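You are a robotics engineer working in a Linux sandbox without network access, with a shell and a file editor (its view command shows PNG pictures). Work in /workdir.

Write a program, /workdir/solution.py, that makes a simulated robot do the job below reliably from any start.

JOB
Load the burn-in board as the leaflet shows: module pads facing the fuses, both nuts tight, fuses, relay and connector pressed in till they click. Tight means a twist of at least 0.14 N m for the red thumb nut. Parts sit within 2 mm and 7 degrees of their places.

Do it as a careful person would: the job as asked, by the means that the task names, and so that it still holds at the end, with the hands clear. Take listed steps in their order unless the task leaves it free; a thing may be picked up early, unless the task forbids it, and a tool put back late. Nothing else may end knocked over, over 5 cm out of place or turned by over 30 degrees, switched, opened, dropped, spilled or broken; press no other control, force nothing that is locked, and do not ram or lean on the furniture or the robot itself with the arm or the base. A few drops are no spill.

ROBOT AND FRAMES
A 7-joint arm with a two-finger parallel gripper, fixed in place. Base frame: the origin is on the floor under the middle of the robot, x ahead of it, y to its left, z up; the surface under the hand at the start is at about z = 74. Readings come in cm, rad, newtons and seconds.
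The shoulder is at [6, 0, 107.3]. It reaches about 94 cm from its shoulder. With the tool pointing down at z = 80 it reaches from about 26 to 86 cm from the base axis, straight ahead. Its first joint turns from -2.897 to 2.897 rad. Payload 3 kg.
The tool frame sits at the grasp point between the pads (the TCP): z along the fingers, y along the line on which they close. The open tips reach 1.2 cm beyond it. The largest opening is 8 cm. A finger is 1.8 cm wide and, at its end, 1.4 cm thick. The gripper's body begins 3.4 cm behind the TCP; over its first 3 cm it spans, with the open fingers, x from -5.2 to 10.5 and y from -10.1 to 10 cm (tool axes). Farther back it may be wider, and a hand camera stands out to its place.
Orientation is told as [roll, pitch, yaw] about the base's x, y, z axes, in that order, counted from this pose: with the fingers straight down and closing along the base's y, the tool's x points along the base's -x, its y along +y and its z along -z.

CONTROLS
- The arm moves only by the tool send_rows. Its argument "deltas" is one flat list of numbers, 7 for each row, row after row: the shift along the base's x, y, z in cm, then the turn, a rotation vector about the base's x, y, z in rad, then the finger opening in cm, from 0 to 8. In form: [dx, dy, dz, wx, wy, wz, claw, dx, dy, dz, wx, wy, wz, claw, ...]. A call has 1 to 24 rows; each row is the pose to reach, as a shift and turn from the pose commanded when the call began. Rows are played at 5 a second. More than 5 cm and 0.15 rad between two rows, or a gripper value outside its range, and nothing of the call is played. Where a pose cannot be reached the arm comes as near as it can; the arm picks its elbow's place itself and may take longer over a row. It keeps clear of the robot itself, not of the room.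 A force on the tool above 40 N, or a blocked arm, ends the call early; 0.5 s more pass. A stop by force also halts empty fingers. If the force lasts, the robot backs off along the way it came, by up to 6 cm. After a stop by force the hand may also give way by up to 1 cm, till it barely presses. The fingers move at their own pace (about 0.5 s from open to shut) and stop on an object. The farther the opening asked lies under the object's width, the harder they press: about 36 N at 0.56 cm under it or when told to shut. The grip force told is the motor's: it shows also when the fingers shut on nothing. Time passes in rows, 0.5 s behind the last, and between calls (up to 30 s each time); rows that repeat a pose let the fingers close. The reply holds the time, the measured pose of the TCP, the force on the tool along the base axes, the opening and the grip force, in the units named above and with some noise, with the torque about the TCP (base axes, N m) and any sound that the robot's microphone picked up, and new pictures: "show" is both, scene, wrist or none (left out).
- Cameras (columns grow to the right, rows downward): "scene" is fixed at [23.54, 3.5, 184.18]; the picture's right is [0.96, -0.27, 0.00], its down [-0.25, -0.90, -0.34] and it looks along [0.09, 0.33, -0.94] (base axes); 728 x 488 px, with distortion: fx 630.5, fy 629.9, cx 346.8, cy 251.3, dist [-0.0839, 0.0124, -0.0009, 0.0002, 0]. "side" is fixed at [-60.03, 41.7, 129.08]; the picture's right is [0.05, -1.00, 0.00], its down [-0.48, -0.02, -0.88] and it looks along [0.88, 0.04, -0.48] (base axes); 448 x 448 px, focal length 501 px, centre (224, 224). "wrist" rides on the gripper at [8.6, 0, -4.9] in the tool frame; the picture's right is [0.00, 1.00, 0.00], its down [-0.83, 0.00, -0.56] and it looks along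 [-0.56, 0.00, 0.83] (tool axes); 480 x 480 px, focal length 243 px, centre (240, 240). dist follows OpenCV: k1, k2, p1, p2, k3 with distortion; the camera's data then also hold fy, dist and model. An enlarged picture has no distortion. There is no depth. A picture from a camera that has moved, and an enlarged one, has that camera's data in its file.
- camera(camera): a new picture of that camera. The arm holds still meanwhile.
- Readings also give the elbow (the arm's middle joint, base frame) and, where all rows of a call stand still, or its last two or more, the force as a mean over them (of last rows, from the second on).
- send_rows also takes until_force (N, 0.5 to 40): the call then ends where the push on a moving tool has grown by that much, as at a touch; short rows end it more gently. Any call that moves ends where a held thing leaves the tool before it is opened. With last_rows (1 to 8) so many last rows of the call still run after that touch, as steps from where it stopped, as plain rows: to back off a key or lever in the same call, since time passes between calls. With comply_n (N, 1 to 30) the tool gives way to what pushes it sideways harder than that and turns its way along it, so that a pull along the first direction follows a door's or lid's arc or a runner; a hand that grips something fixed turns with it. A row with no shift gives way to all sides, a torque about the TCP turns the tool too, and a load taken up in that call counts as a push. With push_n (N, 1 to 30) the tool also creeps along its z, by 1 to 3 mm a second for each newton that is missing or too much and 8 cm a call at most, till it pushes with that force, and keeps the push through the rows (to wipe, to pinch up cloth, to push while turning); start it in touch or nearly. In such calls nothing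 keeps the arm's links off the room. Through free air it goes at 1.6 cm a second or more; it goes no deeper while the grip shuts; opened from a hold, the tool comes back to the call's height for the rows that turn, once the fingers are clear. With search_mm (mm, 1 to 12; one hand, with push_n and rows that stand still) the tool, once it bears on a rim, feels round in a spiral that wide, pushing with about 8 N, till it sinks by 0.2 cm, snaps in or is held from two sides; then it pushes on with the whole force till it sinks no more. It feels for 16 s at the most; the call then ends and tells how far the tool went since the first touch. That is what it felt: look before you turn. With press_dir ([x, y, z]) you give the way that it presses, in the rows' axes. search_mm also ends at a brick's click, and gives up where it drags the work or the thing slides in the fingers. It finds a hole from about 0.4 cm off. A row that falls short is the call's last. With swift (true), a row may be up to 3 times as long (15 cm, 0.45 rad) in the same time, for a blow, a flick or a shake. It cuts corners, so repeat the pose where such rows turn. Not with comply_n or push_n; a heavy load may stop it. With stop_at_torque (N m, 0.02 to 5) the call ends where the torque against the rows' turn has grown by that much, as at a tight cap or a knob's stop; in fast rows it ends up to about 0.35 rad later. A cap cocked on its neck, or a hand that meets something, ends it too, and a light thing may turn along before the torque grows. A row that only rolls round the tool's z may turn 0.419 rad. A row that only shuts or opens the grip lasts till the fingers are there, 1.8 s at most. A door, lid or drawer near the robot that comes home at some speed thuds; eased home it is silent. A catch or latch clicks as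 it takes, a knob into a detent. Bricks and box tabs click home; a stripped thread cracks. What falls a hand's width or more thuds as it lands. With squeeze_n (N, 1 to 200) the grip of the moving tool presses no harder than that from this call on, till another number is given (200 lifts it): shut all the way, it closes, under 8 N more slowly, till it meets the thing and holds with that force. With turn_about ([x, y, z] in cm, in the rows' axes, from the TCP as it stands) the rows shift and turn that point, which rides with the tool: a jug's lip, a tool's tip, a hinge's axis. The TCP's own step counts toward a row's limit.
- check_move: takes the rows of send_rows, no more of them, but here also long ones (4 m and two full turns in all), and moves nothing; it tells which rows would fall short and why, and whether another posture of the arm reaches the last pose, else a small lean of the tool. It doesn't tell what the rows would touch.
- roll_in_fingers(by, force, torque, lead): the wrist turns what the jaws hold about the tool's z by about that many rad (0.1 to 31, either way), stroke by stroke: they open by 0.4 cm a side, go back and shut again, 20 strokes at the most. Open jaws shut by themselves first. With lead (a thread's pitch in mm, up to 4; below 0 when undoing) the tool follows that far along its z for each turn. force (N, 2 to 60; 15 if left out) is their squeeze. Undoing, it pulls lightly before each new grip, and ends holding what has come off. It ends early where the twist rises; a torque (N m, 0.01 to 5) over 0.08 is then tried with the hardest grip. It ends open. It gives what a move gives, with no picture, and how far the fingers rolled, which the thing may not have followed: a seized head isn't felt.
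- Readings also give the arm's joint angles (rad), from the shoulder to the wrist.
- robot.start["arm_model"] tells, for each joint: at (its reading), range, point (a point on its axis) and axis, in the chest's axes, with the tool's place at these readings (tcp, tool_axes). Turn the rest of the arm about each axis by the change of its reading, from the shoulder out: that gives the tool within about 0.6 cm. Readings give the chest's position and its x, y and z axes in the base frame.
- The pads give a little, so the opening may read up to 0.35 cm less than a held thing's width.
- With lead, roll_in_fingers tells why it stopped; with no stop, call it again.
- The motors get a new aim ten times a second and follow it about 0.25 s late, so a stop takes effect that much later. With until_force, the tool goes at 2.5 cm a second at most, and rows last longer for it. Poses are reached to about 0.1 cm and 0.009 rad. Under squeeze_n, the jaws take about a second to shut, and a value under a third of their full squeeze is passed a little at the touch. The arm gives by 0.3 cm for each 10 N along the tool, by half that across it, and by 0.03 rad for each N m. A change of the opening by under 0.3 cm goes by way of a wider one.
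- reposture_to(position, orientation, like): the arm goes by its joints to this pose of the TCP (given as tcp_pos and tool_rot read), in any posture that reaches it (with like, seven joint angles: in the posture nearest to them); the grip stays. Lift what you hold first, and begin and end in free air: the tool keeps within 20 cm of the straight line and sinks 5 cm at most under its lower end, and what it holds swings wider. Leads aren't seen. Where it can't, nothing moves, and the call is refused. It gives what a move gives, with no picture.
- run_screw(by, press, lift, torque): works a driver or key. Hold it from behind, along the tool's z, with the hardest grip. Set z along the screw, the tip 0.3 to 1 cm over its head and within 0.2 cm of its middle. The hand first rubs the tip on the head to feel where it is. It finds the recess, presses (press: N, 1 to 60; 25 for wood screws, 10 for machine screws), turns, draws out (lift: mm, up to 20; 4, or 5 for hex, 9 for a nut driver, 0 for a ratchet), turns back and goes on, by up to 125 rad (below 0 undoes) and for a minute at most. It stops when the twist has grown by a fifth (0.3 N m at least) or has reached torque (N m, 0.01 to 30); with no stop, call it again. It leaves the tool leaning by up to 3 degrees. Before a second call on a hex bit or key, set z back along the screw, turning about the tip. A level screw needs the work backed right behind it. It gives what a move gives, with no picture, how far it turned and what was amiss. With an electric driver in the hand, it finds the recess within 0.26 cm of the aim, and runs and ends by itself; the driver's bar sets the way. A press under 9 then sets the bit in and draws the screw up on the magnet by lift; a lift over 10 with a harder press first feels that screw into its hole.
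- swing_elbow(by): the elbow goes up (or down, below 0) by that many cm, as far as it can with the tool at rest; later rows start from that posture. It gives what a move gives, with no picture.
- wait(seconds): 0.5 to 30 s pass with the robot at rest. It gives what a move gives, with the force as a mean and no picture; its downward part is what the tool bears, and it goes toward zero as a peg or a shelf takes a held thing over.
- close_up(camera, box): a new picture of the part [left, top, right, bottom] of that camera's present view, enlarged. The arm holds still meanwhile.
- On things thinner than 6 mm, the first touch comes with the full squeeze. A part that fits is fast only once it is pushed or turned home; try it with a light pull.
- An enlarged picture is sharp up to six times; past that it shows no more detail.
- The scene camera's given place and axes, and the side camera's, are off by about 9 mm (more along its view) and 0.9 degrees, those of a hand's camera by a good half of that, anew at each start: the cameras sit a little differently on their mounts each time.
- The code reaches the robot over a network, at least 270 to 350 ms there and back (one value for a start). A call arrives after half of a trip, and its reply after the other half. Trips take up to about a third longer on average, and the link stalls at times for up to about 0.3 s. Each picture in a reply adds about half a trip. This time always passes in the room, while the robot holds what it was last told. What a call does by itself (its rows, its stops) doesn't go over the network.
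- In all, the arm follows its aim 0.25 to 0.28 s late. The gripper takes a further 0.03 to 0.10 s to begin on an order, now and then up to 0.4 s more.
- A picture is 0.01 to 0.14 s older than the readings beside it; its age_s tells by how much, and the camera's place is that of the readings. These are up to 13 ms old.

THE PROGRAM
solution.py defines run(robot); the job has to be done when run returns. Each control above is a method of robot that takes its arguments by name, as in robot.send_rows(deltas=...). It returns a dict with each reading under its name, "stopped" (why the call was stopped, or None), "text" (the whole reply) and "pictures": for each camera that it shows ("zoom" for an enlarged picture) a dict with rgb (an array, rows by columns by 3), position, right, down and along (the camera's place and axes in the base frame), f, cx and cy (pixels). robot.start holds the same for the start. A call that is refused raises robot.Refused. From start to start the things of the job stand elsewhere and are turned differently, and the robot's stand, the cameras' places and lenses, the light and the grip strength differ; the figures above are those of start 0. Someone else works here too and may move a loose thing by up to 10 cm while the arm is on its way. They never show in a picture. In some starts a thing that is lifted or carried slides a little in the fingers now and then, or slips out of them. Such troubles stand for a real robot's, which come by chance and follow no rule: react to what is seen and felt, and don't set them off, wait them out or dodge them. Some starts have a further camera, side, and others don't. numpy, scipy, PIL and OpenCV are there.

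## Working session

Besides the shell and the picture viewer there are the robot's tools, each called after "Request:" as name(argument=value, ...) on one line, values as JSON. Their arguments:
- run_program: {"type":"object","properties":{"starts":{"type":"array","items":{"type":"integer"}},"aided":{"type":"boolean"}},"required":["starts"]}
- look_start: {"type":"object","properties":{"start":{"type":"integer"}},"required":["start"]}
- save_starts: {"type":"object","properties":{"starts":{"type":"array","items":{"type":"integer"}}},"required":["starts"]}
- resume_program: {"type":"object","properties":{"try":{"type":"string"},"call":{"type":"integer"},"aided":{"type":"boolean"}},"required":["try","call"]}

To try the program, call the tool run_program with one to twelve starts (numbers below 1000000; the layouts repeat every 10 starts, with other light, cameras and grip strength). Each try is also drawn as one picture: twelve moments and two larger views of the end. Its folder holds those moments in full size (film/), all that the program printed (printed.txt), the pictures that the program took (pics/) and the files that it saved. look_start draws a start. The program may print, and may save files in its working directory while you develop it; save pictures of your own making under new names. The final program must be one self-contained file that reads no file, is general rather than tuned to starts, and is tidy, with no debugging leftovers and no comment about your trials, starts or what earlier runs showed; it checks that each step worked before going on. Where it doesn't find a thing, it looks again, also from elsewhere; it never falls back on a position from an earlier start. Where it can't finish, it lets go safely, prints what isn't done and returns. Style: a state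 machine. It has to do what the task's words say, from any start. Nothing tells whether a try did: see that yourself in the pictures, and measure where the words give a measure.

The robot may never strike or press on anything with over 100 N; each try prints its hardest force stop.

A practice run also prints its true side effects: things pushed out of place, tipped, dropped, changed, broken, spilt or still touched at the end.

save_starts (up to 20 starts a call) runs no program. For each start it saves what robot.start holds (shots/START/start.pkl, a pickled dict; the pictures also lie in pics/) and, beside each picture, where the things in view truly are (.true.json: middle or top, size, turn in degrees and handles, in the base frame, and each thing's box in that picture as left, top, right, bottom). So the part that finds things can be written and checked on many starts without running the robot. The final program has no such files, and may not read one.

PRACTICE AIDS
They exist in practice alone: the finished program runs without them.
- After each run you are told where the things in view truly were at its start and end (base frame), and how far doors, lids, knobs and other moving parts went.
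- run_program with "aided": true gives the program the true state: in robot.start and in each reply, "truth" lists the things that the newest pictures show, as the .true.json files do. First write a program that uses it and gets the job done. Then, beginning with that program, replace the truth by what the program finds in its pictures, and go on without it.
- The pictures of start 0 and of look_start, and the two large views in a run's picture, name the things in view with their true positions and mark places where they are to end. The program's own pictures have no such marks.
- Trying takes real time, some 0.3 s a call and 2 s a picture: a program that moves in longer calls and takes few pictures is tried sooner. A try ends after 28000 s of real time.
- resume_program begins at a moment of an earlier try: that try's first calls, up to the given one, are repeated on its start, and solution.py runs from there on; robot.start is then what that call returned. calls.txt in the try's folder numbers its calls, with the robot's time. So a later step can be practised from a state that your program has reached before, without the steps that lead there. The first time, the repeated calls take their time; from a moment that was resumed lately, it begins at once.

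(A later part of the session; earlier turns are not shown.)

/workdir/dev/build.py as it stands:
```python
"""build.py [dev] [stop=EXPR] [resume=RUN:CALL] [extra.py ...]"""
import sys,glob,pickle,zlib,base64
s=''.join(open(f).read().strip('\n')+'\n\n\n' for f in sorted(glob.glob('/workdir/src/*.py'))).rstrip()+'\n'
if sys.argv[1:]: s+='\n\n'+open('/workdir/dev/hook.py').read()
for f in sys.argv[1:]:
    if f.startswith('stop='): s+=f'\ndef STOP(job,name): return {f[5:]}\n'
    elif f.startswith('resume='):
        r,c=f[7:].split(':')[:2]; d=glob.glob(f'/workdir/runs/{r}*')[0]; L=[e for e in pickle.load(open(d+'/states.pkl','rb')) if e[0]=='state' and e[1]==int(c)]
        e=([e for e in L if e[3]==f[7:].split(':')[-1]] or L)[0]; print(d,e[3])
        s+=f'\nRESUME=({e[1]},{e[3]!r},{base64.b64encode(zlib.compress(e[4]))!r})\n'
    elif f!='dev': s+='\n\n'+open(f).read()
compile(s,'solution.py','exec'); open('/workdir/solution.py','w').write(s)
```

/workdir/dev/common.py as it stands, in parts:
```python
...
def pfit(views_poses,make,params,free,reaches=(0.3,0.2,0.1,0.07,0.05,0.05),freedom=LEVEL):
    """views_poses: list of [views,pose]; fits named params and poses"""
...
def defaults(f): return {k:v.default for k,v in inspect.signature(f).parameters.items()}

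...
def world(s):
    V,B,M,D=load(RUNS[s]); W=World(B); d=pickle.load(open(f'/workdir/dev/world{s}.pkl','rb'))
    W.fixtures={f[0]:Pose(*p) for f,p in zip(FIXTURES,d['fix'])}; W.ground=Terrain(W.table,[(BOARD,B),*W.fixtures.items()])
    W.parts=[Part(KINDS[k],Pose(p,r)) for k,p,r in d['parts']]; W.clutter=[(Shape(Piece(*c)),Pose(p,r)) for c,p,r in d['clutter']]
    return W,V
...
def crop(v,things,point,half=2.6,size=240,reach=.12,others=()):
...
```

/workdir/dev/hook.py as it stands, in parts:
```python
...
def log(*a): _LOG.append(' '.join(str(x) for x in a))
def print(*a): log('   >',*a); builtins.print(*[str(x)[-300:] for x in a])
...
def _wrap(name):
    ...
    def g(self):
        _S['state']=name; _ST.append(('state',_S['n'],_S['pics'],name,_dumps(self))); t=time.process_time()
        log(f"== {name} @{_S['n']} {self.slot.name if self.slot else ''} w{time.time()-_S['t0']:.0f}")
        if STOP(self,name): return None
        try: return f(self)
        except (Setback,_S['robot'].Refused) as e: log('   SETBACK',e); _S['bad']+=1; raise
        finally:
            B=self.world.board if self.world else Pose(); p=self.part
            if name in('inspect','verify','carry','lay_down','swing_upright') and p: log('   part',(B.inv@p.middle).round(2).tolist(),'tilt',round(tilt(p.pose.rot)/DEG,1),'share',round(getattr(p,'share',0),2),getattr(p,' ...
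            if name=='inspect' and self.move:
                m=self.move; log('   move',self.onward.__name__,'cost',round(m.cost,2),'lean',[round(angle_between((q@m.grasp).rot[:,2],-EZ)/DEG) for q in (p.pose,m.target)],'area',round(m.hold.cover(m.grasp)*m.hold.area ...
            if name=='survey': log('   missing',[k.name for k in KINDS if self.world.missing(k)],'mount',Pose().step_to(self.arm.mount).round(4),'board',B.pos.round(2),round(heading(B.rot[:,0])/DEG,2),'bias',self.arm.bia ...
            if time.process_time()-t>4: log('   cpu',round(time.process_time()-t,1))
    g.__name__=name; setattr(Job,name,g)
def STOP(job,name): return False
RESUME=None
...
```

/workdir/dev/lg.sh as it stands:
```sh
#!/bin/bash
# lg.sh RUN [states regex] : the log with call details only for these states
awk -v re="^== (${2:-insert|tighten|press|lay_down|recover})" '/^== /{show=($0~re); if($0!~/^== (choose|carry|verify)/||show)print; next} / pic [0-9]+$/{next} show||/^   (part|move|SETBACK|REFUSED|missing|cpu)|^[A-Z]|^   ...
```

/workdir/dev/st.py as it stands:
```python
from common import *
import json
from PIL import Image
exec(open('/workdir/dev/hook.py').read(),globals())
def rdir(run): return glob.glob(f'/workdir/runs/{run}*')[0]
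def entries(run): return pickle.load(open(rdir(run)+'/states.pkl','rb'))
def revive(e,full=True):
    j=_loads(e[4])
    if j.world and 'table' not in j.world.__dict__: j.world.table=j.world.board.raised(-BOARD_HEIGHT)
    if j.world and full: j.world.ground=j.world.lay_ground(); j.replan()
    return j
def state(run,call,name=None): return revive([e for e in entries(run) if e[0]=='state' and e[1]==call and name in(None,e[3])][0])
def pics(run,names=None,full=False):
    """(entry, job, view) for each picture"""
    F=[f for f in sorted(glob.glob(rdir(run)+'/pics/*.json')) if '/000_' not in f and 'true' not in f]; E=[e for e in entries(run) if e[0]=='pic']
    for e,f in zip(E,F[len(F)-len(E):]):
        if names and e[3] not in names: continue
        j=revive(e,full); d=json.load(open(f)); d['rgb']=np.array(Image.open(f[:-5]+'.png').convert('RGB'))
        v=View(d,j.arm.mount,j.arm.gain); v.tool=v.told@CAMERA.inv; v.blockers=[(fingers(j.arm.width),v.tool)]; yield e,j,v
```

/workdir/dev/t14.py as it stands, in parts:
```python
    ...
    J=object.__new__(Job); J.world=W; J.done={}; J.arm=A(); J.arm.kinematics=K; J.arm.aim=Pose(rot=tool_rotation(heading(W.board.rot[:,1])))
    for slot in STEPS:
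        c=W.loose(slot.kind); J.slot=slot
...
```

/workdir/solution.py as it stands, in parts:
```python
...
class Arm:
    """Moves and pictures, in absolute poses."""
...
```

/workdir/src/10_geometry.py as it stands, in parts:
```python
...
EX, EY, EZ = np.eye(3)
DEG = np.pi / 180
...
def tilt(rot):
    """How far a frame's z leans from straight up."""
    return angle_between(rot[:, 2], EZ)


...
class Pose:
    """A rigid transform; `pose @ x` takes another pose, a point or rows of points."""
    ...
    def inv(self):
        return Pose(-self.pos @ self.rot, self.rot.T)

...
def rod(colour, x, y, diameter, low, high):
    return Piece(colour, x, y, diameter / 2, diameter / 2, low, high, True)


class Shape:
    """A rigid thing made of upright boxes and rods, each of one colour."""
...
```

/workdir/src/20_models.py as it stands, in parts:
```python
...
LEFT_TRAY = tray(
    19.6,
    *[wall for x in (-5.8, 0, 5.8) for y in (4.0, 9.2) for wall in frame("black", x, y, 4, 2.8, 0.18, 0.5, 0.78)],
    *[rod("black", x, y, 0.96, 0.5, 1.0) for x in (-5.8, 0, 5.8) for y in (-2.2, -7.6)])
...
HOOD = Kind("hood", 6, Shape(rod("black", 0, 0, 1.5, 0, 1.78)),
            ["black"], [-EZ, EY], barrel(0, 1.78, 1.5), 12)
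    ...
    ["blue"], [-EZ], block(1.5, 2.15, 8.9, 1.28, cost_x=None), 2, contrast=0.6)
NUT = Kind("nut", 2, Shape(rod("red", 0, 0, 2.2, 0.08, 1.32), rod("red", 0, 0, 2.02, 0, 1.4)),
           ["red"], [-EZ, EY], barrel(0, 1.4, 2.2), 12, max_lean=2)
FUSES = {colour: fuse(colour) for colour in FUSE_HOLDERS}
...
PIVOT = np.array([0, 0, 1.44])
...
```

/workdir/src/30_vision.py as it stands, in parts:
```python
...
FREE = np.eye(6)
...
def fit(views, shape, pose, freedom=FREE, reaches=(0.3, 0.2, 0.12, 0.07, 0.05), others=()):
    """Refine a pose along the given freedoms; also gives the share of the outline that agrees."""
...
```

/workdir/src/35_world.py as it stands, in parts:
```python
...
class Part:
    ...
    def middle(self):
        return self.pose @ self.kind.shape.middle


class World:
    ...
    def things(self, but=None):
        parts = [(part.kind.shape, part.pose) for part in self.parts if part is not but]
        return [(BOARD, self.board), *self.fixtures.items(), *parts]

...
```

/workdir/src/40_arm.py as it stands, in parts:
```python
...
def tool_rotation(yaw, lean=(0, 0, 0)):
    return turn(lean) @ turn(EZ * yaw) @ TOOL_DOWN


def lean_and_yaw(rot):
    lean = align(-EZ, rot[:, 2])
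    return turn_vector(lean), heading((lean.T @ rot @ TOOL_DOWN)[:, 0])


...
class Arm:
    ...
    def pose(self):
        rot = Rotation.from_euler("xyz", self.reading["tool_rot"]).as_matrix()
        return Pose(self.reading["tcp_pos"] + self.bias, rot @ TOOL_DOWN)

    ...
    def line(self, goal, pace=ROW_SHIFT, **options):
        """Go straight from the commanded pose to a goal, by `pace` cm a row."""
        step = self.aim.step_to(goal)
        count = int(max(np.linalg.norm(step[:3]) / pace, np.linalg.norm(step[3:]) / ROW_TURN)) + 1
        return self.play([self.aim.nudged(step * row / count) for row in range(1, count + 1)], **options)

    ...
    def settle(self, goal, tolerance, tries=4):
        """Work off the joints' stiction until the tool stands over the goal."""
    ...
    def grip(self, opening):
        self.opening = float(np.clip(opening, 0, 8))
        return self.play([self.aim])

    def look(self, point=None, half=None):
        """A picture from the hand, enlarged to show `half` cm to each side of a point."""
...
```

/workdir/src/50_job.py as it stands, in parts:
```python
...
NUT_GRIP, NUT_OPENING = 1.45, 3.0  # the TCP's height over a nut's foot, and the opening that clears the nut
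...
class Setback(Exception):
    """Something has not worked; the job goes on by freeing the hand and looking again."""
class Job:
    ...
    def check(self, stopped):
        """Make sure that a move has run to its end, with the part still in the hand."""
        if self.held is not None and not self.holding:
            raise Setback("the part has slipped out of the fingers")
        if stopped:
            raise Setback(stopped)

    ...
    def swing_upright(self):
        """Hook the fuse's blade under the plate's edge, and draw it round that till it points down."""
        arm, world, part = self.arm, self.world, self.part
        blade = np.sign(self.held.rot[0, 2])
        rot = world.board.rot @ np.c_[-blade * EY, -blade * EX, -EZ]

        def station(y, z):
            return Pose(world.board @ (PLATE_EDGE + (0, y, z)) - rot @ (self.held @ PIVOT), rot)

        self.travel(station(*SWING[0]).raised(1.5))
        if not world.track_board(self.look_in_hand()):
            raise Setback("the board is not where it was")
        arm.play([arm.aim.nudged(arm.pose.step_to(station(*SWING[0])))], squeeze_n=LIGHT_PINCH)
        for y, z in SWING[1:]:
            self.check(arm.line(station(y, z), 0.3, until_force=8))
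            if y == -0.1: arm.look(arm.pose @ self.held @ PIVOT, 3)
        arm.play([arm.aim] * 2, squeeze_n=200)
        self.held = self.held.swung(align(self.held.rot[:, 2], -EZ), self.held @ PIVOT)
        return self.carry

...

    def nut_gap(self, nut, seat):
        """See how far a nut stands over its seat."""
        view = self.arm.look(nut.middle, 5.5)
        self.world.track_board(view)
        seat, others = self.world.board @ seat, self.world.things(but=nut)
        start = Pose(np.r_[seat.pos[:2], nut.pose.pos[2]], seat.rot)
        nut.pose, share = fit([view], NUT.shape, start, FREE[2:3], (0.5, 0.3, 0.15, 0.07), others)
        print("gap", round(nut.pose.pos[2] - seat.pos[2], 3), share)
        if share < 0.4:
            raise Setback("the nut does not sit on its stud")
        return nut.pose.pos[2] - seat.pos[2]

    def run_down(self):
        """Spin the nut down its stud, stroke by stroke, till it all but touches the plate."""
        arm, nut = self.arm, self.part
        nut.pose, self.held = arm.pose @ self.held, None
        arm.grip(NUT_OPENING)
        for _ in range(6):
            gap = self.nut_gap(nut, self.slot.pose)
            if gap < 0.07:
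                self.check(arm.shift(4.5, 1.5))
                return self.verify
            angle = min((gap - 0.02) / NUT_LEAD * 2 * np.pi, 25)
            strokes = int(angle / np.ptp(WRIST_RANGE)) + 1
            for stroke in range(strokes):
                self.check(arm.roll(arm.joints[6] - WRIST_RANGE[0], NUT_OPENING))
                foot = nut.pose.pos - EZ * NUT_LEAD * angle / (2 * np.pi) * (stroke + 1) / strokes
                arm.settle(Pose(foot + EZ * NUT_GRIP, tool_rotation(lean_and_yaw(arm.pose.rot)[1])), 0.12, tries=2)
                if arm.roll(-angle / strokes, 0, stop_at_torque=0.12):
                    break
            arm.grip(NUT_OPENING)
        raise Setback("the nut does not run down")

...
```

View /workdir/pics/a.png

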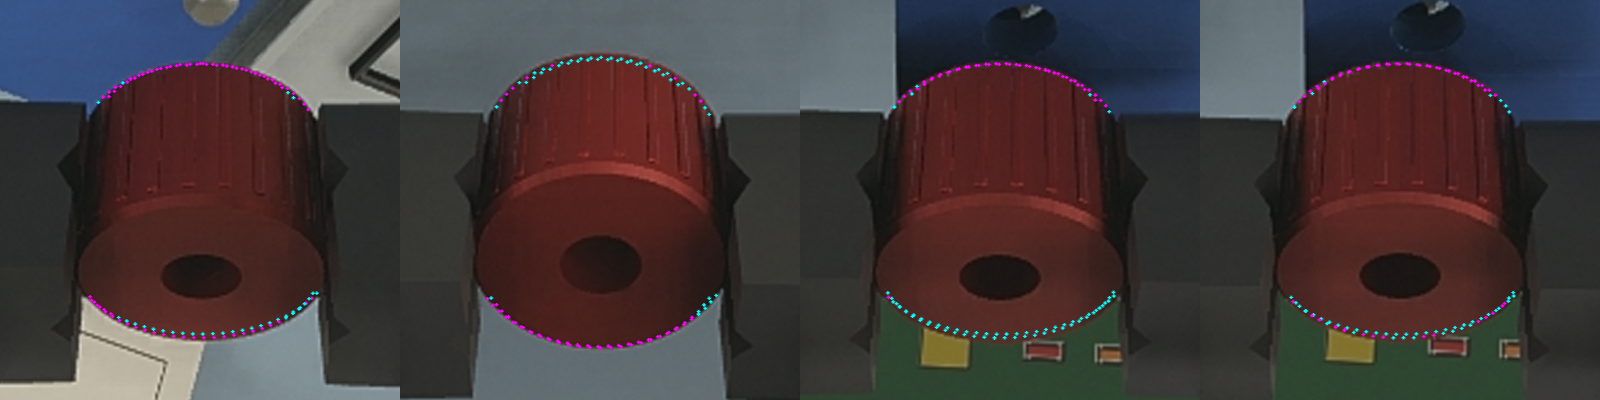

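```bash
cd /workdir/dev; cat > t21.py <<'E'
from st import *
G=[];I=[];cur=[]
for e,j,v in pics('016',['carry','lay_down','inspect'],False):
    if j.slot.kind is NUT:
        p=j.part
        if e[3]=='inspect':
            cur.append(v)
            if len(cur)==2: G.append([cur,Pose(np.r_[p.middle[:2],j.world.table.pos[2]])]); cur=[]
        else: G.append([[v],v.tool@j.held])
for g in G: g[1]=fit(g[0],NUT.shape,g[1],FREE[:2],(.6,.4,.3,.2,.1))[0]
def nut(d=2.2,d2=2.02,d3=2.02,h=1.4,b=.08,b2=.08,lo=0.,bore=.66): return Shape(rod('red',0,0,d,lo+b2,h-b),rod('red',0,0,d2,.7,h),rod('red',0,0,d3,lo,.7),rod('metal',0,0,bore,lo-.001,h+.001))
P=pfit(G,nut,defaults(nut),['d','h','b','b2','bore'],freedom=FREE[:2])
for kw in (P,dict(d=2.22,b=.07,b2=.07,d2=2.08,d3=2.08),dict(d=2.22,b=.06,b2=.06,d2=2.1,d3=2.1,h=1.43),dict(d=2.22,b=.08,b2=.02,d2=2.06,d3=2.18)):
    sh=nut(**kw); o=[]
    for vs,p in G:
        q,s=fit(vs,sh,p,FREE[:2]); r,s2=fit(vs,sh,p,FREE[:5]); o.append((round(s,2),round(s2,2),round(tilt(r.rot)/DEG,1),round(r.pos[2]-p.pos[2],2)))
    print(o)
E
python3 t21.py
```

```text
{'d': 2.197, 'h': 1.445, 'b': 0.076, 'b2': 0.086, 'bore': 0.67} med 0.0087 share 0.87 [(array([ 41.95 , -25.478,  74.039]), 0.0), (array([55.819, 28.693, 82.42 ]), -150.47), (array([36.085,  3.059, 74.039]), 0.0)]
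0.83, 0.87, 3.6, np.float64(-0.05)), (0.97, 0.98, 1.9, np.float64(-0.04)), (0.84, 0.87, 1.8, np.float64(-0.05)), (0.92, 0.93, 0.9, np.float64(0.02)), (0.89, 0.96, 2.1, np.float64(-0.03)), (0.86, 0.94, 2.1, np.float64(0.01)), (0.86, 0.93, 2.1, np.float64(-0.03)), (0.91, 0.95, 2.4, np.float64(-0.03))]
[(0.84, 0.88, 3.9, np.float64(-0.05)), (0.96, 0.98, 1.3, np.float64(0.0)), (0.84, 0.84, 3.1, np.float64(-0.07)), (0.9, 0.9, 0.3, np.float64(0.05)), (0.89, 0.92, 1.9, np.float64(-0.0)), (0.83, 0.97, 1.3, np.float64(0.06)), (0.87, 0.93, 2.5, np.float64(-0.02)), (0.87, 0.93, 1.6, np.float64(0.03))]
.81, 0.86, 4.3, np.float64(-0.08)), (0.94, 0.97, 0.8, np.float64(-0.09)), (0.84, 0.83, 3.6, np.float64(-0.11)), (0.91, 0.88, 0.5, np.float64(-0.06)), (0.87, 0.9, 3.4, np.float64(-0.07)), (0.95, 0.94, 1.0, np.float64(-0.04)), (0.84, 0.87, 3.7, np.float64(-0.08)), (0.91, 0.95, 1.1, np.float64(-0.07))]
0.79, 0.8, 5.2, np.float64(-0.04)), (0.97, 0.95, 0.6, np.float64(-0.05)), (0.81, 0.81, 3.3, np.float64(-0.07)), (0.91, 0.9, 1.0, np.float64(-0.03)), (0.82, 0.88, 5.7, np.float64(-0.04)), (0.91, 0.94, 2.0, np.float64(-0.01)), (0.82, 0.88, 5.1, np.float64(-0.04)), (0.91, 0.94, 2.3, np.float64(-0.05))]
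```

```bash
cd /workdir; python3 - <<'E'
def sub(f,a,b):
    s=open(f).read(); assert s.count(a)>=1,(f,a); open(f,'w').write(s.replace(a,b,1))
sub('src/20_models.py','''Shape(rod("red", 0, 0, 2.2, 0.08, 1.32), rod("red", 0, 0, 2.02, 0, 1.4)),''','''Shape(rod("red", 0, 0, 2.21, 0.075, 1.35), rod("red", 0, 0, 2.06, 0, 1.425),
                           rod("metal", 0, 0, 0.67, -0.001, 1.426)),''')
sub('src/50_job.py','''        if share < 0.4:
            raise Setback("the nut does''','''        if share < 0.3:
            raise Setback("the nut does''')
E
python3 dev/build.py resume=016:316 "stop=_S['bad']>=3"
```

```text
/workdir/runs/016_start27 choose
```

Request:
resume_program(try="016_start27", call=316)

```text
start 27: the program ran to its end; ended at 700 s after 75 calls; force stops 2, the hardest at 40 N; side effects: none; picture: runs/017_start27/film.png
truly, at the start (base frame, cm): camera module middle [48.2, 58.6, 75.3], turned 136.0 degrees; lens hood middle [38.8, 59.0, 74.9], turned 58.0 degrees; camera module middle [35.4, 49.6, 75.3], turned -123.0 degrees; lens hood middle [35.1, 33.8, 74.9], turned 116.0 degrees; camera module middle [34.8, 17.6, 75.3], turned 84.0 degrees; lens hood middle [65.9, 44.8, 74.9], turned -175.0 degrees; camera module middle [44.7, 39.3, 75.8], turned -180.0 degrees; lens hood middle [37.7, 23.2, 74.9], turned 167.0 degrees; camera module middle [55.4, 59.9, 75.3], turned -59.0 degrees; lens hood middle [41.2, 15.7, 74.9], turned -61.0 degrees; camera module middle [51.4, 36.8, 75.8], turned -5.0 degrees; lens hood middle [37.7, 9.6, 74.9], turned -57.0 degrees; hold-down plate middle [59.4, -16.7, 76.5], turned -87.0 degrees; red thumb nut middle [36.1, 3.1, 74.7], turned -66.0 degrees; red thumb nut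 middle [42.0, -25.5, 74.7], turned -40.0 degrees; purple blade fuse middle [53.1, 0.0, 74.8], turned -50.0 degrees
truly, at the end (base frame, cm): camera module middle [50.1, 41.3, 75.8], turned 56.0 degrees; lens hood middle [58.1, 17.8, 78.4], turned 59.0 degrees; camera module middle [58.1, 18.2, 77.0], turned -91.0 degrees; lens hood middle [57.8, 24.0, 78.8], turned -88.0 degrees; camera module middle [58.2, 24.4, 77.0], turned -91.0 degrees; lens hood middle [65.7, 44.5, 74.9], turned -169.0 degrees; camera module middle [53.1, 24.4, 77.0], turned -91.0 degrees; lens hood middle [37.7, 23.2, 74.9], turned 167.0 degrees; camera module middle [52.9, 12.1, 77.0], turned -91.0 degrees; lens hood middle [50.4, 23.7, 76.1], turned 3.0 degrees; camera module middle [58.0, 11.9, 77.0], turned -91.0 degrees; lens hood middle [38.4, 9.5, 74.9], turned -56.0 degrees; hold-down plate middle [59.7, -16.7, 76.5], turned -86.0 degrees; red thumb nut middle [36.1, 3.1, 74.7], turned -66.0 degrees; red thumb nut middle [42.0, -25.4, 74.7], turned -46.0 degrees; purple blade fuse middle [53.1, 0.0, 74.8], turned -50.0 degrees
nut 1: the arm fell short
nut 1: the board is not in sight
not done: nut 1
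not done: nut 2
not done: seating nut 2
not done: tightening nut 1
not done: tightening nut 2
not done: purple fuse
not done: orange fuse
not done: red fuse
not done: relay
not done: connector
real 200 sim 699.8 calls 391 pics 25 done 13
```

```bash
cd /workdir; grep -E "^==" runs/017*/log.txt | head -30; grep -E "t[0-9]+ " runs/017*/log.txt | cut -c1-120 | sed -n '1p;$p'; head -5 runs/016*/calls.txt | cut -c1-200; for r in 011 012 013 014 015; do tail -1 runs/$r*/printed.txt; done
```

```text
== choose @316 plate w0
== inspect @316 nut 1 w1
== recover @317 nut 1 w3
== look_nearby @319 nut 1 w6
== choose @322 nut 1 w12
== inspect @322 nut 1 w13
== pick @326 nut 1 w21
== carry @332 nut 1 w30
== follow_board @335 nut 1 w41
== carry @337 nut 1 w47
== follow_board @340 nut 1 w55
== carry @342 nut 1 w61
== follow_board @345 nut 1 w70
== carry @347 nut 1 w77
== follow_board @350 nut 1 w84
== carry @352 nut 1 w90
== follow_board @355 nut 1 w97
== carry @357 nut 1 w102
== follow_board @360 nut 1 w110
== carry @362 nut 1 w116
== follow_board @365 nut 1 w123
== carry @367 nut 1 w129
== follow_board @370 nut 1 w138
== carry @372 nut 1 w145
== follow_board @375 nut 1 w153
== carry @377 nut 1 w160
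== follow_board @380 nut 1 w169
== recover @381 nut 1 w174
== put_back @382 nut 1 w177
== look_nearby @387 nut 1 w194
   317 t575 r10 [36.68, -11.9, -1.36] yaw -0.2  -> [38.0, -9.57, 11.08] F [0.2, -0.1, -0.4] w 7.97  {'stops so far': '2,
   391 t700 r2 [0.0, 0.0, 5.0]  -> [43.29, -10.22, 31.77] F [-0.2, -1.5, -0.4] w 7.99  {'stops so far': '2, the hardest 
1 0.2 s camera
2 2.5 s send_rows
3 2.8 s camera
4 5.4 s send_rows
5 5.7 s close_up
real 204 sim 162.7 calls 100 pics 33 done 3
real 338 sim 424.9 calls 241 pics 25 done 9
real 21 sim 237.8 calls 240 pics 0 done 9
real 26 sim 452.0 calls 252 pics 2 done 9
real 594 sim 582.1 calls 274 pics 66 done 15
```

```bash
cd /workdir; python3 - <<'E'
def sub(f,a,b):
    s=open(f).read(); assert s.count(a)>=1,(f,a); open(f,'w').write(s.replace(a,b,1))
sub('src/50_job.py','''            if y == -0.1: arm.look(arm.pose @ self.held @ PIVOT, 3)\n''','')
sub('dev/hook.py','''log('   SETBACK',e); _S['bad']+=1; raise''','''
            log('   SETBACK',e); _S['bad']+=1; k=self.slot.name if self.slot else ''; _S[k]=_S.get(k,0)+1; raise''')
sub('dev/hook.py','''def STOP(job,name): return False''','''def GIVEUP(job,name,each=2,early=4,total=9):
    k=job.slot.name if job.slot else ''
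    if name=='choose' and getattr(job.slot,'clicks',0) and _S.get(k,0)>=each: job.done.setdefault(k,None)
    return _S.get(k,0)>=early or _S['bad']>=total
def STOP(job,name): return False''')
E
cat > dev/x_swing.py <<'E'
_line=Arm.line
def _l(self,*a,**k):
    r=_line(self,*a,**k); j=_S['job']
    if _S['state']=='swing_upright' and _S.get('sw',0)<12: _S['sw']=_S.get('sw',0)+1; self.look(self.pose@j.held@PIVOT,3)
    return r
Arm.line=_l
E
python3 dev/build.py "stop=GIVEUP(job,name)" dev/x_swing.py; cd dev; timeout 500 python3 t14.py "[4]" 2>&1 | tail -30
```

```text
Traceback (most recent call last):
  File "/workdir/dev/t14.py", line 8, in <module>
    c=W.loose(slot.kind); J.slot=slot
              ^^^^^^^^^
AttributeError: 'Twist' object has no attribute 'kind'
```

```bash
cd /workdir/dev; cat t14.py; sed -i 's/for slot in STEPS:/for slot in [s for s in STEPS if isinstance(s,Slot)]:/' t14.py; timeout 500 python3 t14.py "[4]" 2>&1 | tail -30
```

```text
from common import *
import time
class A: pass
for s in eval(sys.argv[1]):
    W,V=world(s); K=Kinematics(pickle.load(open(f'/workdir/shots/{s}/start.pkl','rb'))); out=[]; T=time.time()
    J=object.__new__(Job); J.world=W; J.done={}; J.arm=A(); J.arm.kinematics=K; J.arm.aim=Pose(rot=tool_rotation(heading(W.board.rot[:,1])))
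    for slot in STEPS:
        c=W.loose(slot.kind); J.slot=slot
        if not c: J.done[slot.name]=Part(slot.kind,W.board@slot.pose); continue
        p=c[0]; k=p.kind; txt=''; t=time.time()
        for i in range(4):
            m=J.plan(p,True); direct=J.onward!=J.lay_down
            if m is None: txt+=f" NONE at {(W.board.inv@p.middle).round(1)} tilt {tilt(p.pose.rot)/DEG:.0f} d {K.distance(p.middle):.0f}"; break
            a,b=[angle_between((q@m.grasp).rot[:,2],-EZ)/DEG for q in (p.pose,m.target)]
            if not direct or m.cost>1.5: txt+=f" [{a:.0f}/{b:.0f} c{m.cost:.1f} a{m.hold.cover(m.grasp)*m.hold.area:.2f}"+(']' if direct else f" ->{tilt(m.target.rot)/DEG:.0f} {(W.board.inv@m.target.pos)[:2].round()}]")
            if direct: break
            p.pose=m.target; r=min(k.rests,key=lambda r:min(angle_between(s_.rot.T@r[2],p.pose.rot[2]) for s_ in k.symmetries)); up=max((s_.rot.T@r[2] for s_ in k.symmetries),key=lambda u:u@p.pose.rot[2]); p.pose=k.swayed(p.pose,align(p.pose.rot@up,EZ))
        if txt: out.append(slot.name+txt+f" t{time.time()-t:.0f}")
        p.pose=W.board@slot.pose; W.install(p); J.done[slot.name]=p
    print('L',s,round(time.time()-T),' | '.join(out))
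L 4 24 hood 6 [6/6 c1.4 a0.74 ->90 [47. -6.]] [36/34 c5.0 a0.53 ->20 [48. -6.]] t4 | nut 2 [21/21 c3.9 a0.50 ->0 [47. -6.]] t6 | purple fuse [0/0 c1.5 a0.52 ->90 [47. -6.]] t1 | orange fuse [30/30 c5.9 a0.09 ->90 [47. -6.]] t2 | connector [24/24 c4.0 a2.30 ->0 [47. -6.]] t3
```

```bash
cd /workdir/dev; (timeout 500 python3 t14.py "[6,7,0,1,2]" 2>&1 | tail -30) & timeout 500 python3 t14.py "[8,9,3,5]" 2>&1 | tail -30; wait
```

```text
L 6 13 red fuse [15/15 c4.3 a0.11 ->90 [-10. -15.]] t2
L 7 7 nut 2 [9/9 c3.4 a0.53 ->0 [48. -7.]] t1 | purple fuse [3/3 c3.9 a0.14 ->90 [48. -8.]] t1 | red fuse [0/0 c0.4 a0.52 ->90 [48. -8.]] t0
L 0 13 module 3 [12/12 c2.9 a0.16] t1 | nut 1 [6/6 c3.2 a0.56 ->0 [ 48. -14.]] t0 | purple fuse [0/0 c2.4 a0.57 ->90 [ 47. -14.]] t1 | orange fuse NONE at [14.2 12.6 -1.2] tilt 90 d 61 t7 | red fuse [0/90 c2.0 a0.39] t0
L 1 19 nut 1 [15/15 c3.6 a0.51 ->0 [ 48. -15.]] t4 | orange fuse [15/15 c1.2 a0.33 ->90 [ 47. -12.]] t1 | red fuse [18/18 c1.6 a0.32 ->90 [ 47. -12.]] t2 | connector [18/18 c0.8 a0.79 ->90 [ 47. -13.]] [51/36 c5.0 a0.77 ->3 [ 48. -12.]] t1
L 2 13 nut 1 [3/3 c3.1 a0.58 ->0 [ 48. -14.]] t1 | purple fuse NONE at [ 26.2 -12.8  -0.7] tilt 90 d 39 t6 | orange fuse [0/0 c2.4 a0.57 ->90 [ 48. -14.]] t1 | red fuse [6/6 c0.8 a0.44 ->90 [ 47. -14.]] t1
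L 8 9 module 2 [0/0 c2.4 a0.19] t1 | red fuse [0/0 c1.9 a0.39 ->90 [-39. -17.]] t1
L 9 12 nut 2 [3/3 c3.1 a0.58 ->0 [48.  0.]] t0 | purple fuse [21/21 c2.5 a0.22 ->90 [48. -1.]] t2 | orange fuse [15/15 c1.2 a0.33 ->90 [48. -1.]] t1
L 3 16 module 2 [6/6 c1.6 a0.53] t3 | hood 6 [39/31 c5.1 a0.53 ->160 [ 48. -12.]] t0 | orange fuse NONE at [16.5  0.  -0.7] tilt 90 d 49 t7 | red fuse [30/30 c5.8 a0.18 ->90 [ 48. -13.]] t1
L 5 34 module 1 NONE at [-26.5  16.7  -0.1] tilt 0 d 87 t9 | module 2 [9/9 c4.0 a1.52 ->0 [  2. -14.]] t4 | module 4 [23/1 c0.6 a1.40 ->95 [ -8. -17.]] [50/30 c5.0 a1.19 ->15 [ -8. -16.]] t3 | module 5 [15/1 c1.1 a0.85 ->95 [ -8. -17.]] [44/31 c5.6 a0.76 ->20 [ -8. -16.]] t1 | hood 5 NONE at [19.6  3.6 -0.1] tilt 86 d 62 t12 | red fuse [3/3 c3.8 a0.40 ->90 [ -6. -15.]] t1
```

```bash
cd /workdir; python3 - <<'E'
def sub(f,a,b):
    s=open(f).read(); assert s.count(a)>=1,(f,a); open(f,'w').write(s.replace(a,b,1))
sub('src/20_models.py',''', 12, max_lean=2)''',', 12)')
sub('src/50_job.py','''        arm.grip(NUT_OPENING)
        for _ in range(6):''','''        arm.grip(NUT_OPENING)
        self.check(arm.line(self.over(nut.pose.pos), 0.5))
        for _ in range(6):''')
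sub('src/50_job.py','''                arm.settle(Pose(foot + EZ * NUT_GRIP, tool_rotation(lean_and_yaw(arm.pose.rot)[1])), 0.12, tries=2)
''','''                arm.settle(self.over(foot), 0.12, tries=2)
''')
sub('src/50_job.py','''    def nut_gap(self''','''    def over(self, foot):
        """The tool's pose, upright and turned as it is now, round a nut with its foot at a point."""
        return Pose(foot + EZ * NUT_GRIP, tool_rotation(lean_and_yaw(self.arm.aim.rot)[1]))

    def nut_gap(self''')
E
python3 dev/build.py "stop=GIVEUP(job,name)" dev/x_swing.py
```

```text
(no output)
```

Request:
run_program(starts=[28])

```text
start 28: the program ran to its end; ended at 578 s after 324 calls; force stops 0; side effects: none; picture: runs/018_start28/film.png
truly, at the start (base frame, cm): camera module middle [30.8, 72.3, 75.3], turned -130.0 degrees; lens hood middle [26.5, 61.2, 75.5], turned -153.0 degrees; camera module middle [13.8, 44.6, 75.8], turned -177.0 degrees; lens hood middle [30.1, 21.2, 74.9], turned -5.0 degrees; camera module middle [54.1, 38.1, 75.3], turned -46.0 degrees; lens hood middle [14.0, 33.2, 74.9], turned 34.0 degrees; camera module middle [8.2, 64.4, 75.3], turned 50.0 degrees; lens hood middle [14.9, 37.7, 74.9], turned 149.0 degrees; camera module middle [20.3, 71.1, 75.3], turned 28.0 degrees; lens hood middle [17.8, 35.9, 74.9], turned 65.0 degrees; camera module middle [21.7, 30.1, 75.3], turned -109.0 degrees; lens hood middle [7.2, 43.7, 74.9], turned -38.0 degrees; hold-down plate middle [71.5, 21.6, 76.0], turned 56.0 degrees; red thumb nut middle [54.4, 19.8, 75.2], turned -13.0 degrees; red thumb nut middle [43.5, 6.5, 74.7], turned -33.0 degrees; purple blade fuse middle [33.6, 17.2, 74.3], turned 73.0 degrees
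truly, at the end (base frame, cm): camera module middle [38.3, 29.1, 77.0], turned -37.0 degrees; lens hood middle [40.3, 46.3, 78.9], turned 134.0 degrees; camera module middle [41.4, 33.2, 77.0], turned -37.0 degrees; lens hood middle [36.9, 36.5, 78.4], turned 14.0 degrees; camera module middle [43.2, 25.4, 77.0], turned -37.0 degrees; lens hood middle [46.5, 29.3, 78.4], turned 41.0 degrees; camera module middle [46.3, 29.5, 77.0], turned -37.0 degrees; lens hood middle [38.7, 28.9, 78.4], turned 156.0 degrees; camera module middle [33.4, 32.8, 77.0], turned -37.0 degrees; lens hood middle [33.7, 32.6, 78.4], turned 14.0 degrees; camera module middle [36.5, 36.8, 77.1], turned -37.0 degrees; lens hood middle [41.7, 33.0, 78.4], turned -30.0 degrees; hold-down plate middle [72.8, 21.4, 76.0], turned 63.0 degrees; red thumb nut middle [56.1, 16.1, 75.2], turned -2.0 degrees; red thumb nut middle [43.5, 6.5, 74.7], turned -33.0 degrees; purple blade fuse middle [33.6, 17.2, 74.3], turned 73.0 degrees
hood 6: the part has slipped out of the fingers
hood 6: the part is not where it was seen
hood 6: the part is not where it was seen
hood 6: a tray or the leaflet is not in sight
real 782 sim 575.0 calls 324 pics 89 done 11
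```

```bash
cd /workdir; dev/lg.sh 018 "recover" 200 | cut -c1-200
```

```text
== find_board @0  w0
== calibrate @3  w8
== survey @19  w39
   missing [] mount [-0.274   0.2316  0.0345  0.0008  0.0024  0.0005] board [38.98 36.09 75.47] -44.92 bias [-0.02  -0.036  0.007]
   cpu 30.3
== inspect @33 module 1 w94
   part [-7.92,-16.45,-0.11] tilt 0.0 share 0.83 0.03 0.009
   move carry cost 0.08 lean [0,0] area 0.93 tool [-7.92,-16.45,0.34] [-6.6,5.4,2.04]
== pick @37 module 1 w121
   part [-6.69,5.63,3.45] tilt 0.7 share 0.55 [-0.03 -0.04  0.  ] [-0.     0.009 -0.   ] board 0.85 [0.01 0.  ]
== insert @46 module 1 w144
   part [-6.65,5.47,1.59] tilt 0.0 share 0.58 [-0.05  0.07  0.  ] board 0.88 [ 0.17 -0.26]
== inspect @53 module 2 w184
   part [-24.07,-11.21,0.38] tilt 0.0 share 0.75 0.06 0.029
   move carry cost 0.1 lean [0,0] area 0.82 tool [-24.07,-11.21,0.93] [-0.4,5.4,2.13]
== pick @57 module 2 w194
   part [-0.23,5.4,3.12] tilt 1.0 share 0.72 [-0.05 -0.02  0.31] [-0.     0.012  0.   ] board 0.86 [ 0.09 -0.3 ]
== insert @68 module 2 w229
   part [-0.45,5.46,1.59] tilt 0.0 share 0.62 [-0.05  0.06  0.  ] board 0.97 [ 0.1 -0.3]
== inspect @77 module 3 w248
   part [-41.95,-0.92,-0.11] tilt 0.0 share 0.81 0.06 0.010
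   move carry cost 0.11 lean [0,0] area 0.93 tool [-41.95,-0.92,0.34] [5.8,5.4,2.04]
== pick @82 module 3 w263
   part [5.65,5.37,3.55] tilt 0.1 share 0.58 [-0.06 -0.04 -0.  ] [ 0.    -0.002 -0.   ] board 0.77 [ 0.18 -0.25]
== insert @92 module 3 w286
   part [5.82,5.39,1.59] tilt 0.0 share 0.56 [ 0.02 -0.01  0.  ] board 0.87 [ 0.19 -0.26]
== inspect @101 module 4 w307
   part [-37.98,12.27,-0.11] tilt 0.0 share 0.86 0.03 0.002
   move carry cost 0.91 lean [6,6] area 0.62 tool [-37.95,12.26,0.59] [-6.6,0.17,2.29]
== pick @105 module 4 w320
   part [-6.52,0.2,3.43] tilt 1.0 share 0.66 [ 0.1  -0.03  0.  ] [-0.     0.018 -0.   ] board 0.89 [ 0.15 -0.35]
== insert @115 module 4 w342
   part [-6.56,0.23,1.59] tilt 0.0 share 0.79 [0.04 0.03 0.  ] board 0.91 [ 0.17 -0.39]
== inspect @122 module 5 w365
   part [-31.28,20.74,-0.12] tilt 0.0 share 0.83 0.00 0.011
   move carry cost 0.91 lean [6,6] area 0.62 tool [-31.32,20.73,0.59] [-0.4,0.17,2.29]
== pick @126 module 5 w377
   part [-0.38,0.06,3.5] tilt 0.9 share 0.75 [ 0.07 -0.03  0.  ] [-0.     0.012  0.   ] board 0.97 [ 0.18 -0.44]
== insert @137 module 5 w400
   part [-0.4,0.17,1.59] tilt 0.0 share 0.76 [-0.   -0.03  0.  ] board 0.98 [ 0.19 -0.42]
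== inspect @146 module 6 w415
   part [9.3,12.48,-0.11] tilt 0.0 share 0.79 0.04 0.002
   move carry cost 1.24 lean [0,0] area 0.58 tool [9.28,11.58,0.34] [5.8,-0.7,2.04]
== pick @150 module 6 w425
   part [5.9,0.18,3.35] tilt 2.4 share 0.75 [ 0.08 -0.04  0.  ] [-0.     0.044  0.   ] board 0.94 [ 0.19 -0.44]
== insert @160 module 6 w444
   part [5.85,0.23,1.59] tilt 0.0 share 0.75 [0.05 0.03 0.  ] board 0.86 [ 0.19 -0.43]
== inspect @169 hood 1 w460
   part [3.84,-16.42,-0.53] tilt 0.0 share 0.89 0.02 0.008
   move carry cost 0.24 lean [6,6] area 0.74 tool [3.84,-16.38,0.07] [-6.3,5.5,3.48]
== pick @173 hood 1 w468
   part [-6.37,5.43,5.18] tilt 3.1 share 0.95 [ 0.05 -0.03  0.01] [ 0.    -0.053 -0.   ] board 0.93 [ 0.18 -0.4 ]
== insert @182 hood 1 w485
   part [-6.34,5.43,2.88] tilt 0.0 share 0.99 [-0.04 -0.05  0.  ] board 0.87 [ 0.16 -0.42]
== inspect @191 hood 2 w502
   part [-28.25,-16.24,-0.53] tilt 0.0 share 0.76 0.02 0.006
   move carry cost 0.0 lean [0,0] area 0.82 tool [-28.25,-16.24,-0.02] [-0.1,5.46,3.39]
== pick @195 hood 2 w509
   part [-0.17,5.52,5.04] tilt 3.3 share 1.0 [-0.   -0.04  0.  ] [0.    0.058 0.   ] board 0.99 [ 0.19 -0.43]
== insert @205 hood 2 w527
   part [-0.13,5.5,2.88] tilt 0.0 share 1.0 [-0.03  0.04  0.  ] board 0.97 [ 0.18 -0.43]
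== inspect @214 hood 3 w545
   part [-16.13,-18.99,-0.53] tilt 0.0 share 0.94 0.02 0.005
   move carry cost 0.0 lean [0,0] area 0.82 tool [-16.13,-18.99,-0.02] [6.17,5.39,3.39]
== pick @218 hood 3 w552
   part [6.37,5.51,5.32] tilt 2.6 share 1.0 [-0.03 -0.03  0.  ] [-0.     0.043  0.   ] board 0.91 [ 0.14 -0.45]
== insert @228 hood 3 w572
   part [6.05,5.45,2.88] tilt 0.0 share 1.0 [-0.12  0.06  0.  ] board 0.86 [ 0.18 -0.45]
== inspect @233 hood 4 w584
   part [-15.18,-14.34,-0.53] tilt 0.0 share 0.67 0.04 0.009
   move carry cost 0.0 lean [0,0] area 0.82 tool [-15.18,-14.34,-0.02] [-6.21,0.23,3.39]
== pick @237 hood 4 w593
   part [-6.11,0.25,5.18] tilt 1.5 share 1.0 [-0.03 -0.03  0.  ] [-0.    0.03  0.  ] board 0.87 [ 0.16 -0.41]
== insert @246 hood 4 w613
   part [-6.27,0.33,2.88] tilt 0.0 share 0.97 [-0.06  0.1   0.  ] board 0.89 [ 0.18 -0.41]
== inspect @255 hood 5 w632
   part [-18.6,-15.18,-0.53] tilt 0.0 share 0.67 0.03 0.001
   move carry cost 0.0 lean [0,0] area 0.82 tool [-18.6,-15.18,-0.02] [-0.05,0.17,3.39]
== pick @259 hood 5 w639
   part [0.07,0.21,5.14] tilt 3.4 share 0.92 [ 0.01 -0.03  0.  ] [-0.    0.06 -0.  ] board 0.95 [ 0.19 -0.43]
== insert @269 hood 5 w658
   part [0.01,0.31,2.88] tilt 0.0 share 0.94 [0.06 0.13 0.  ] board 0.96 [ 0.17 -0.42]
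== inspect @275 hood 6 w672
   part [-26.51,9.85,-0.03] tilt 0.0 share 0.5 0.06 0.020
   move carry cost 0.0 lean [0,0] area 0.67 tool [-26.51,9.85,0.76] [6.2,0.23,3.67]
== pick @279 hood 6 w680
   SETBACK the part has slipped out of the fingers
   part [-26.51,9.85,-0.03] tilt 0.0 share 0.5 0.06 0.020 board 0.96 [ 0.17 -0.42]
== recover @287 hood 6 w700
   288 t530 r6 [0.0,0.0,4.0] u10 -> [-4.9,3.32,12.44] F [-0.3,0.6,-0.9] w 0.03  
== look_nearby @288 hood 6 w708
== inspect @291 hood 6 w715
   SETBACK the part is not where it was seen
   part [-6.65,10.81,-0.67] tilt 90.0 share 0.12 
== recover @295 hood 6 w724
   296 t542 r1 [0.0,0.0,0.0]  -> [-6.87,10.7,5.08] F [0.0,-0.1,0.3] w 7.99  
   297 t545 r6 [0.0,0.0,4.0] u10 -> [-7.04,10.77,9.01] F [-0.2,0.4,-0.6] w 7.99  
== look_nearby @297 hood 6 w729
== inspect @300 hood 6 w734
   SETBACK the part is not where it was seen
   part [-6.37,9.62,-0.36] tilt 69.8 share 0.16 
== recover @304 hood 6 w742
   305 t556 r1 [0.0,0.0,0.0]  -> [-6.44,9.62,5.12] F [-0.2,0.2,0.4] w 7.99  
   306 t558 r6 [0.0,0.0,4.0] u10 -> [-6.43,9.58,9.19] F [-0.8,0.2,0.4] w 7.99  
== look_nearby @306 hood 6 w746
== survey @309 hood 6 w750
   SETBACK a tray or the leaflet is not in sight
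   missing ['hood'] mount [-0.274   0.2316  0.0345  0.0008  0.0024  0.0005] board [38.45 28.71 75.47] -37.17 bias [-0.018 -0.03   0.004]
   cpu 8.6
== recover @324 hood 6 w782
   > real 782 sim 575.0 calls 324 pics 89 done 11
```

View /workdir/runs/018_start28/film.png

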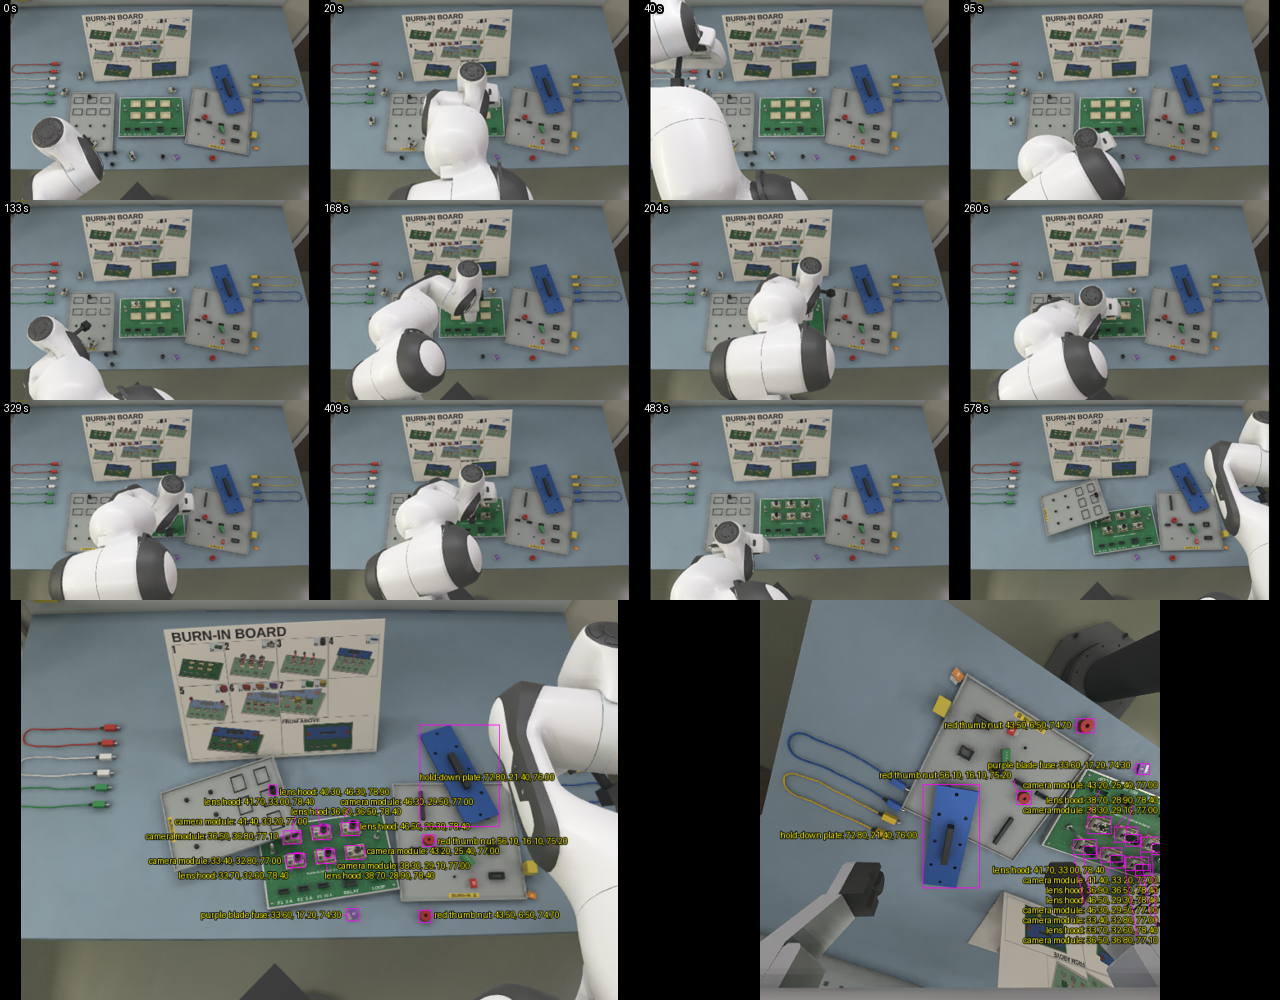

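```bash
cd /workdir; sed -n '/== inspect @275/,/== look_nearby @288/p' runs/018*/log.txt | cut -c1-260; cd dev; cat > t22.py <<'E'
from st import *
I=[]
for e,j,v in pics('018',['inspect'],True):
    if 275<=e[1]<=279:
        j2=state('018',279,'pick'); p=j2.part
        I.append(crop(v,[(HOOD.shape,p.pose)],p.middle,3,450,others=j2.world.things(but=p))); I.append(crop(v,[(LEFT_TRAY,j2.world.fixtures[LEFT_TRAY])],p.middle,3,450))
W=j2.world; T=W.fixtures[LEFT_TRAY]; print(T.inv@p.pose.pos, (T.inv@p.pose@j2.move.grasp).pos,(T.inv@p.pose@j2.move.grasp).rot)
cv2.imwrite('../pics/a.png',np.hstack(I)[...,::-1])
E
python3 t22.py
```

```text
== inspect @275 hood 6 w672
   276 t511 r8 [-25.42, 16.62, 1.82]  -> [-25.38, 16.79, 10.65] F [-0.1, 0.5, -0.1] w 7.99  
   277 pic 66
   278 t513 r3 [-1.07, -6.89, -5.0]  -> [-26.48, 10.01, 5.68] F [0.3, 0.4, -0.4] w 7.99  
   279 pic 67
   part [-26.51, 9.85, -0.03] tilt 0.0 share 0.5 0.06 0.020
   move carry cost 0.0 lean [0, 0] area 0.67 tool [-26.51, 9.85, 0.76] [6.2, 0.23, 3.67]
== pick @279 hood 6 w680
   280 t516 r3 [-0.02, -0.12, -1.29]  -> [-26.39, 9.81, 4.44] F [0.6, 0.5, -0.4] w 2.18  
   281 t518 r2 [-0.04, 0.01, -1.52]  -> [-26.51, 9.76, 2.97] F [-0.4, 0.1, -0.6] w 2.18  
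   282 t519 r1 [-0.0, 0.06, -0.07]  -> [-26.47, 9.88, 2.92] F [0.6, -0.1, 0.1] w 2.18  
   283 t520 r4 [0.0, 0.0, -1.86] {'until_force': 4} -> [-26.56, 9.86, 0.97] F [-0.2, -0.5, 0.6] w 2.18  
   284 t522 r2 [0.0, 0.0, -0.26] {'until_force': 3} -> [-26.51, 9.85, 0.62] F [-0.1, 0.4, -0.9] w 2.18  
   285 t523 r1 [0.0, 0.0, 0.0]  -> [-26.5, 9.81, 0.62] F [-0.1, -0.6, 0.7] w 1.46  
   286 t524 r3 [0.0, 0.0, 2.0]  -> [-26.54, 9.8, 2.62] F [0.4, -2.0, -2.8] w 1.45  
== carry @286 hood 6 w689
   287 t527 r14 [32.71, -9.71, 4.75]  -> [-4.49, 3.38, 8.41] F [1.4, -0.3, -0.2] w 0.03 stopped in row 10: the held thing left the tool 
   SETBACK the part has slipped out of the fingers
   part [-26.51, 9.85, -0.03] tilt 0.0 share 0.5 0.06 0.020 board 0.96 [ 0.17 -0.42]
   > hood 6: the part has slipped out of the fingers
== recover @287 hood 6 w700
   288 t530 r6 [0.0, 0.0, 4.0] {'until_force': 10} -> [-4.9, 3.32, 12.44] F [-0.3, 0.6, -0.9] w 0.03  
== look_nearby @288 hood 6 w708
[-1.    10.465  0.5  ] [-1.    10.465  2.18 ] [[ 0.016 -1.     0.   ]
 [-1.    -0.016  0.   ]
 [-0.    -0.    -1.   ]]
```

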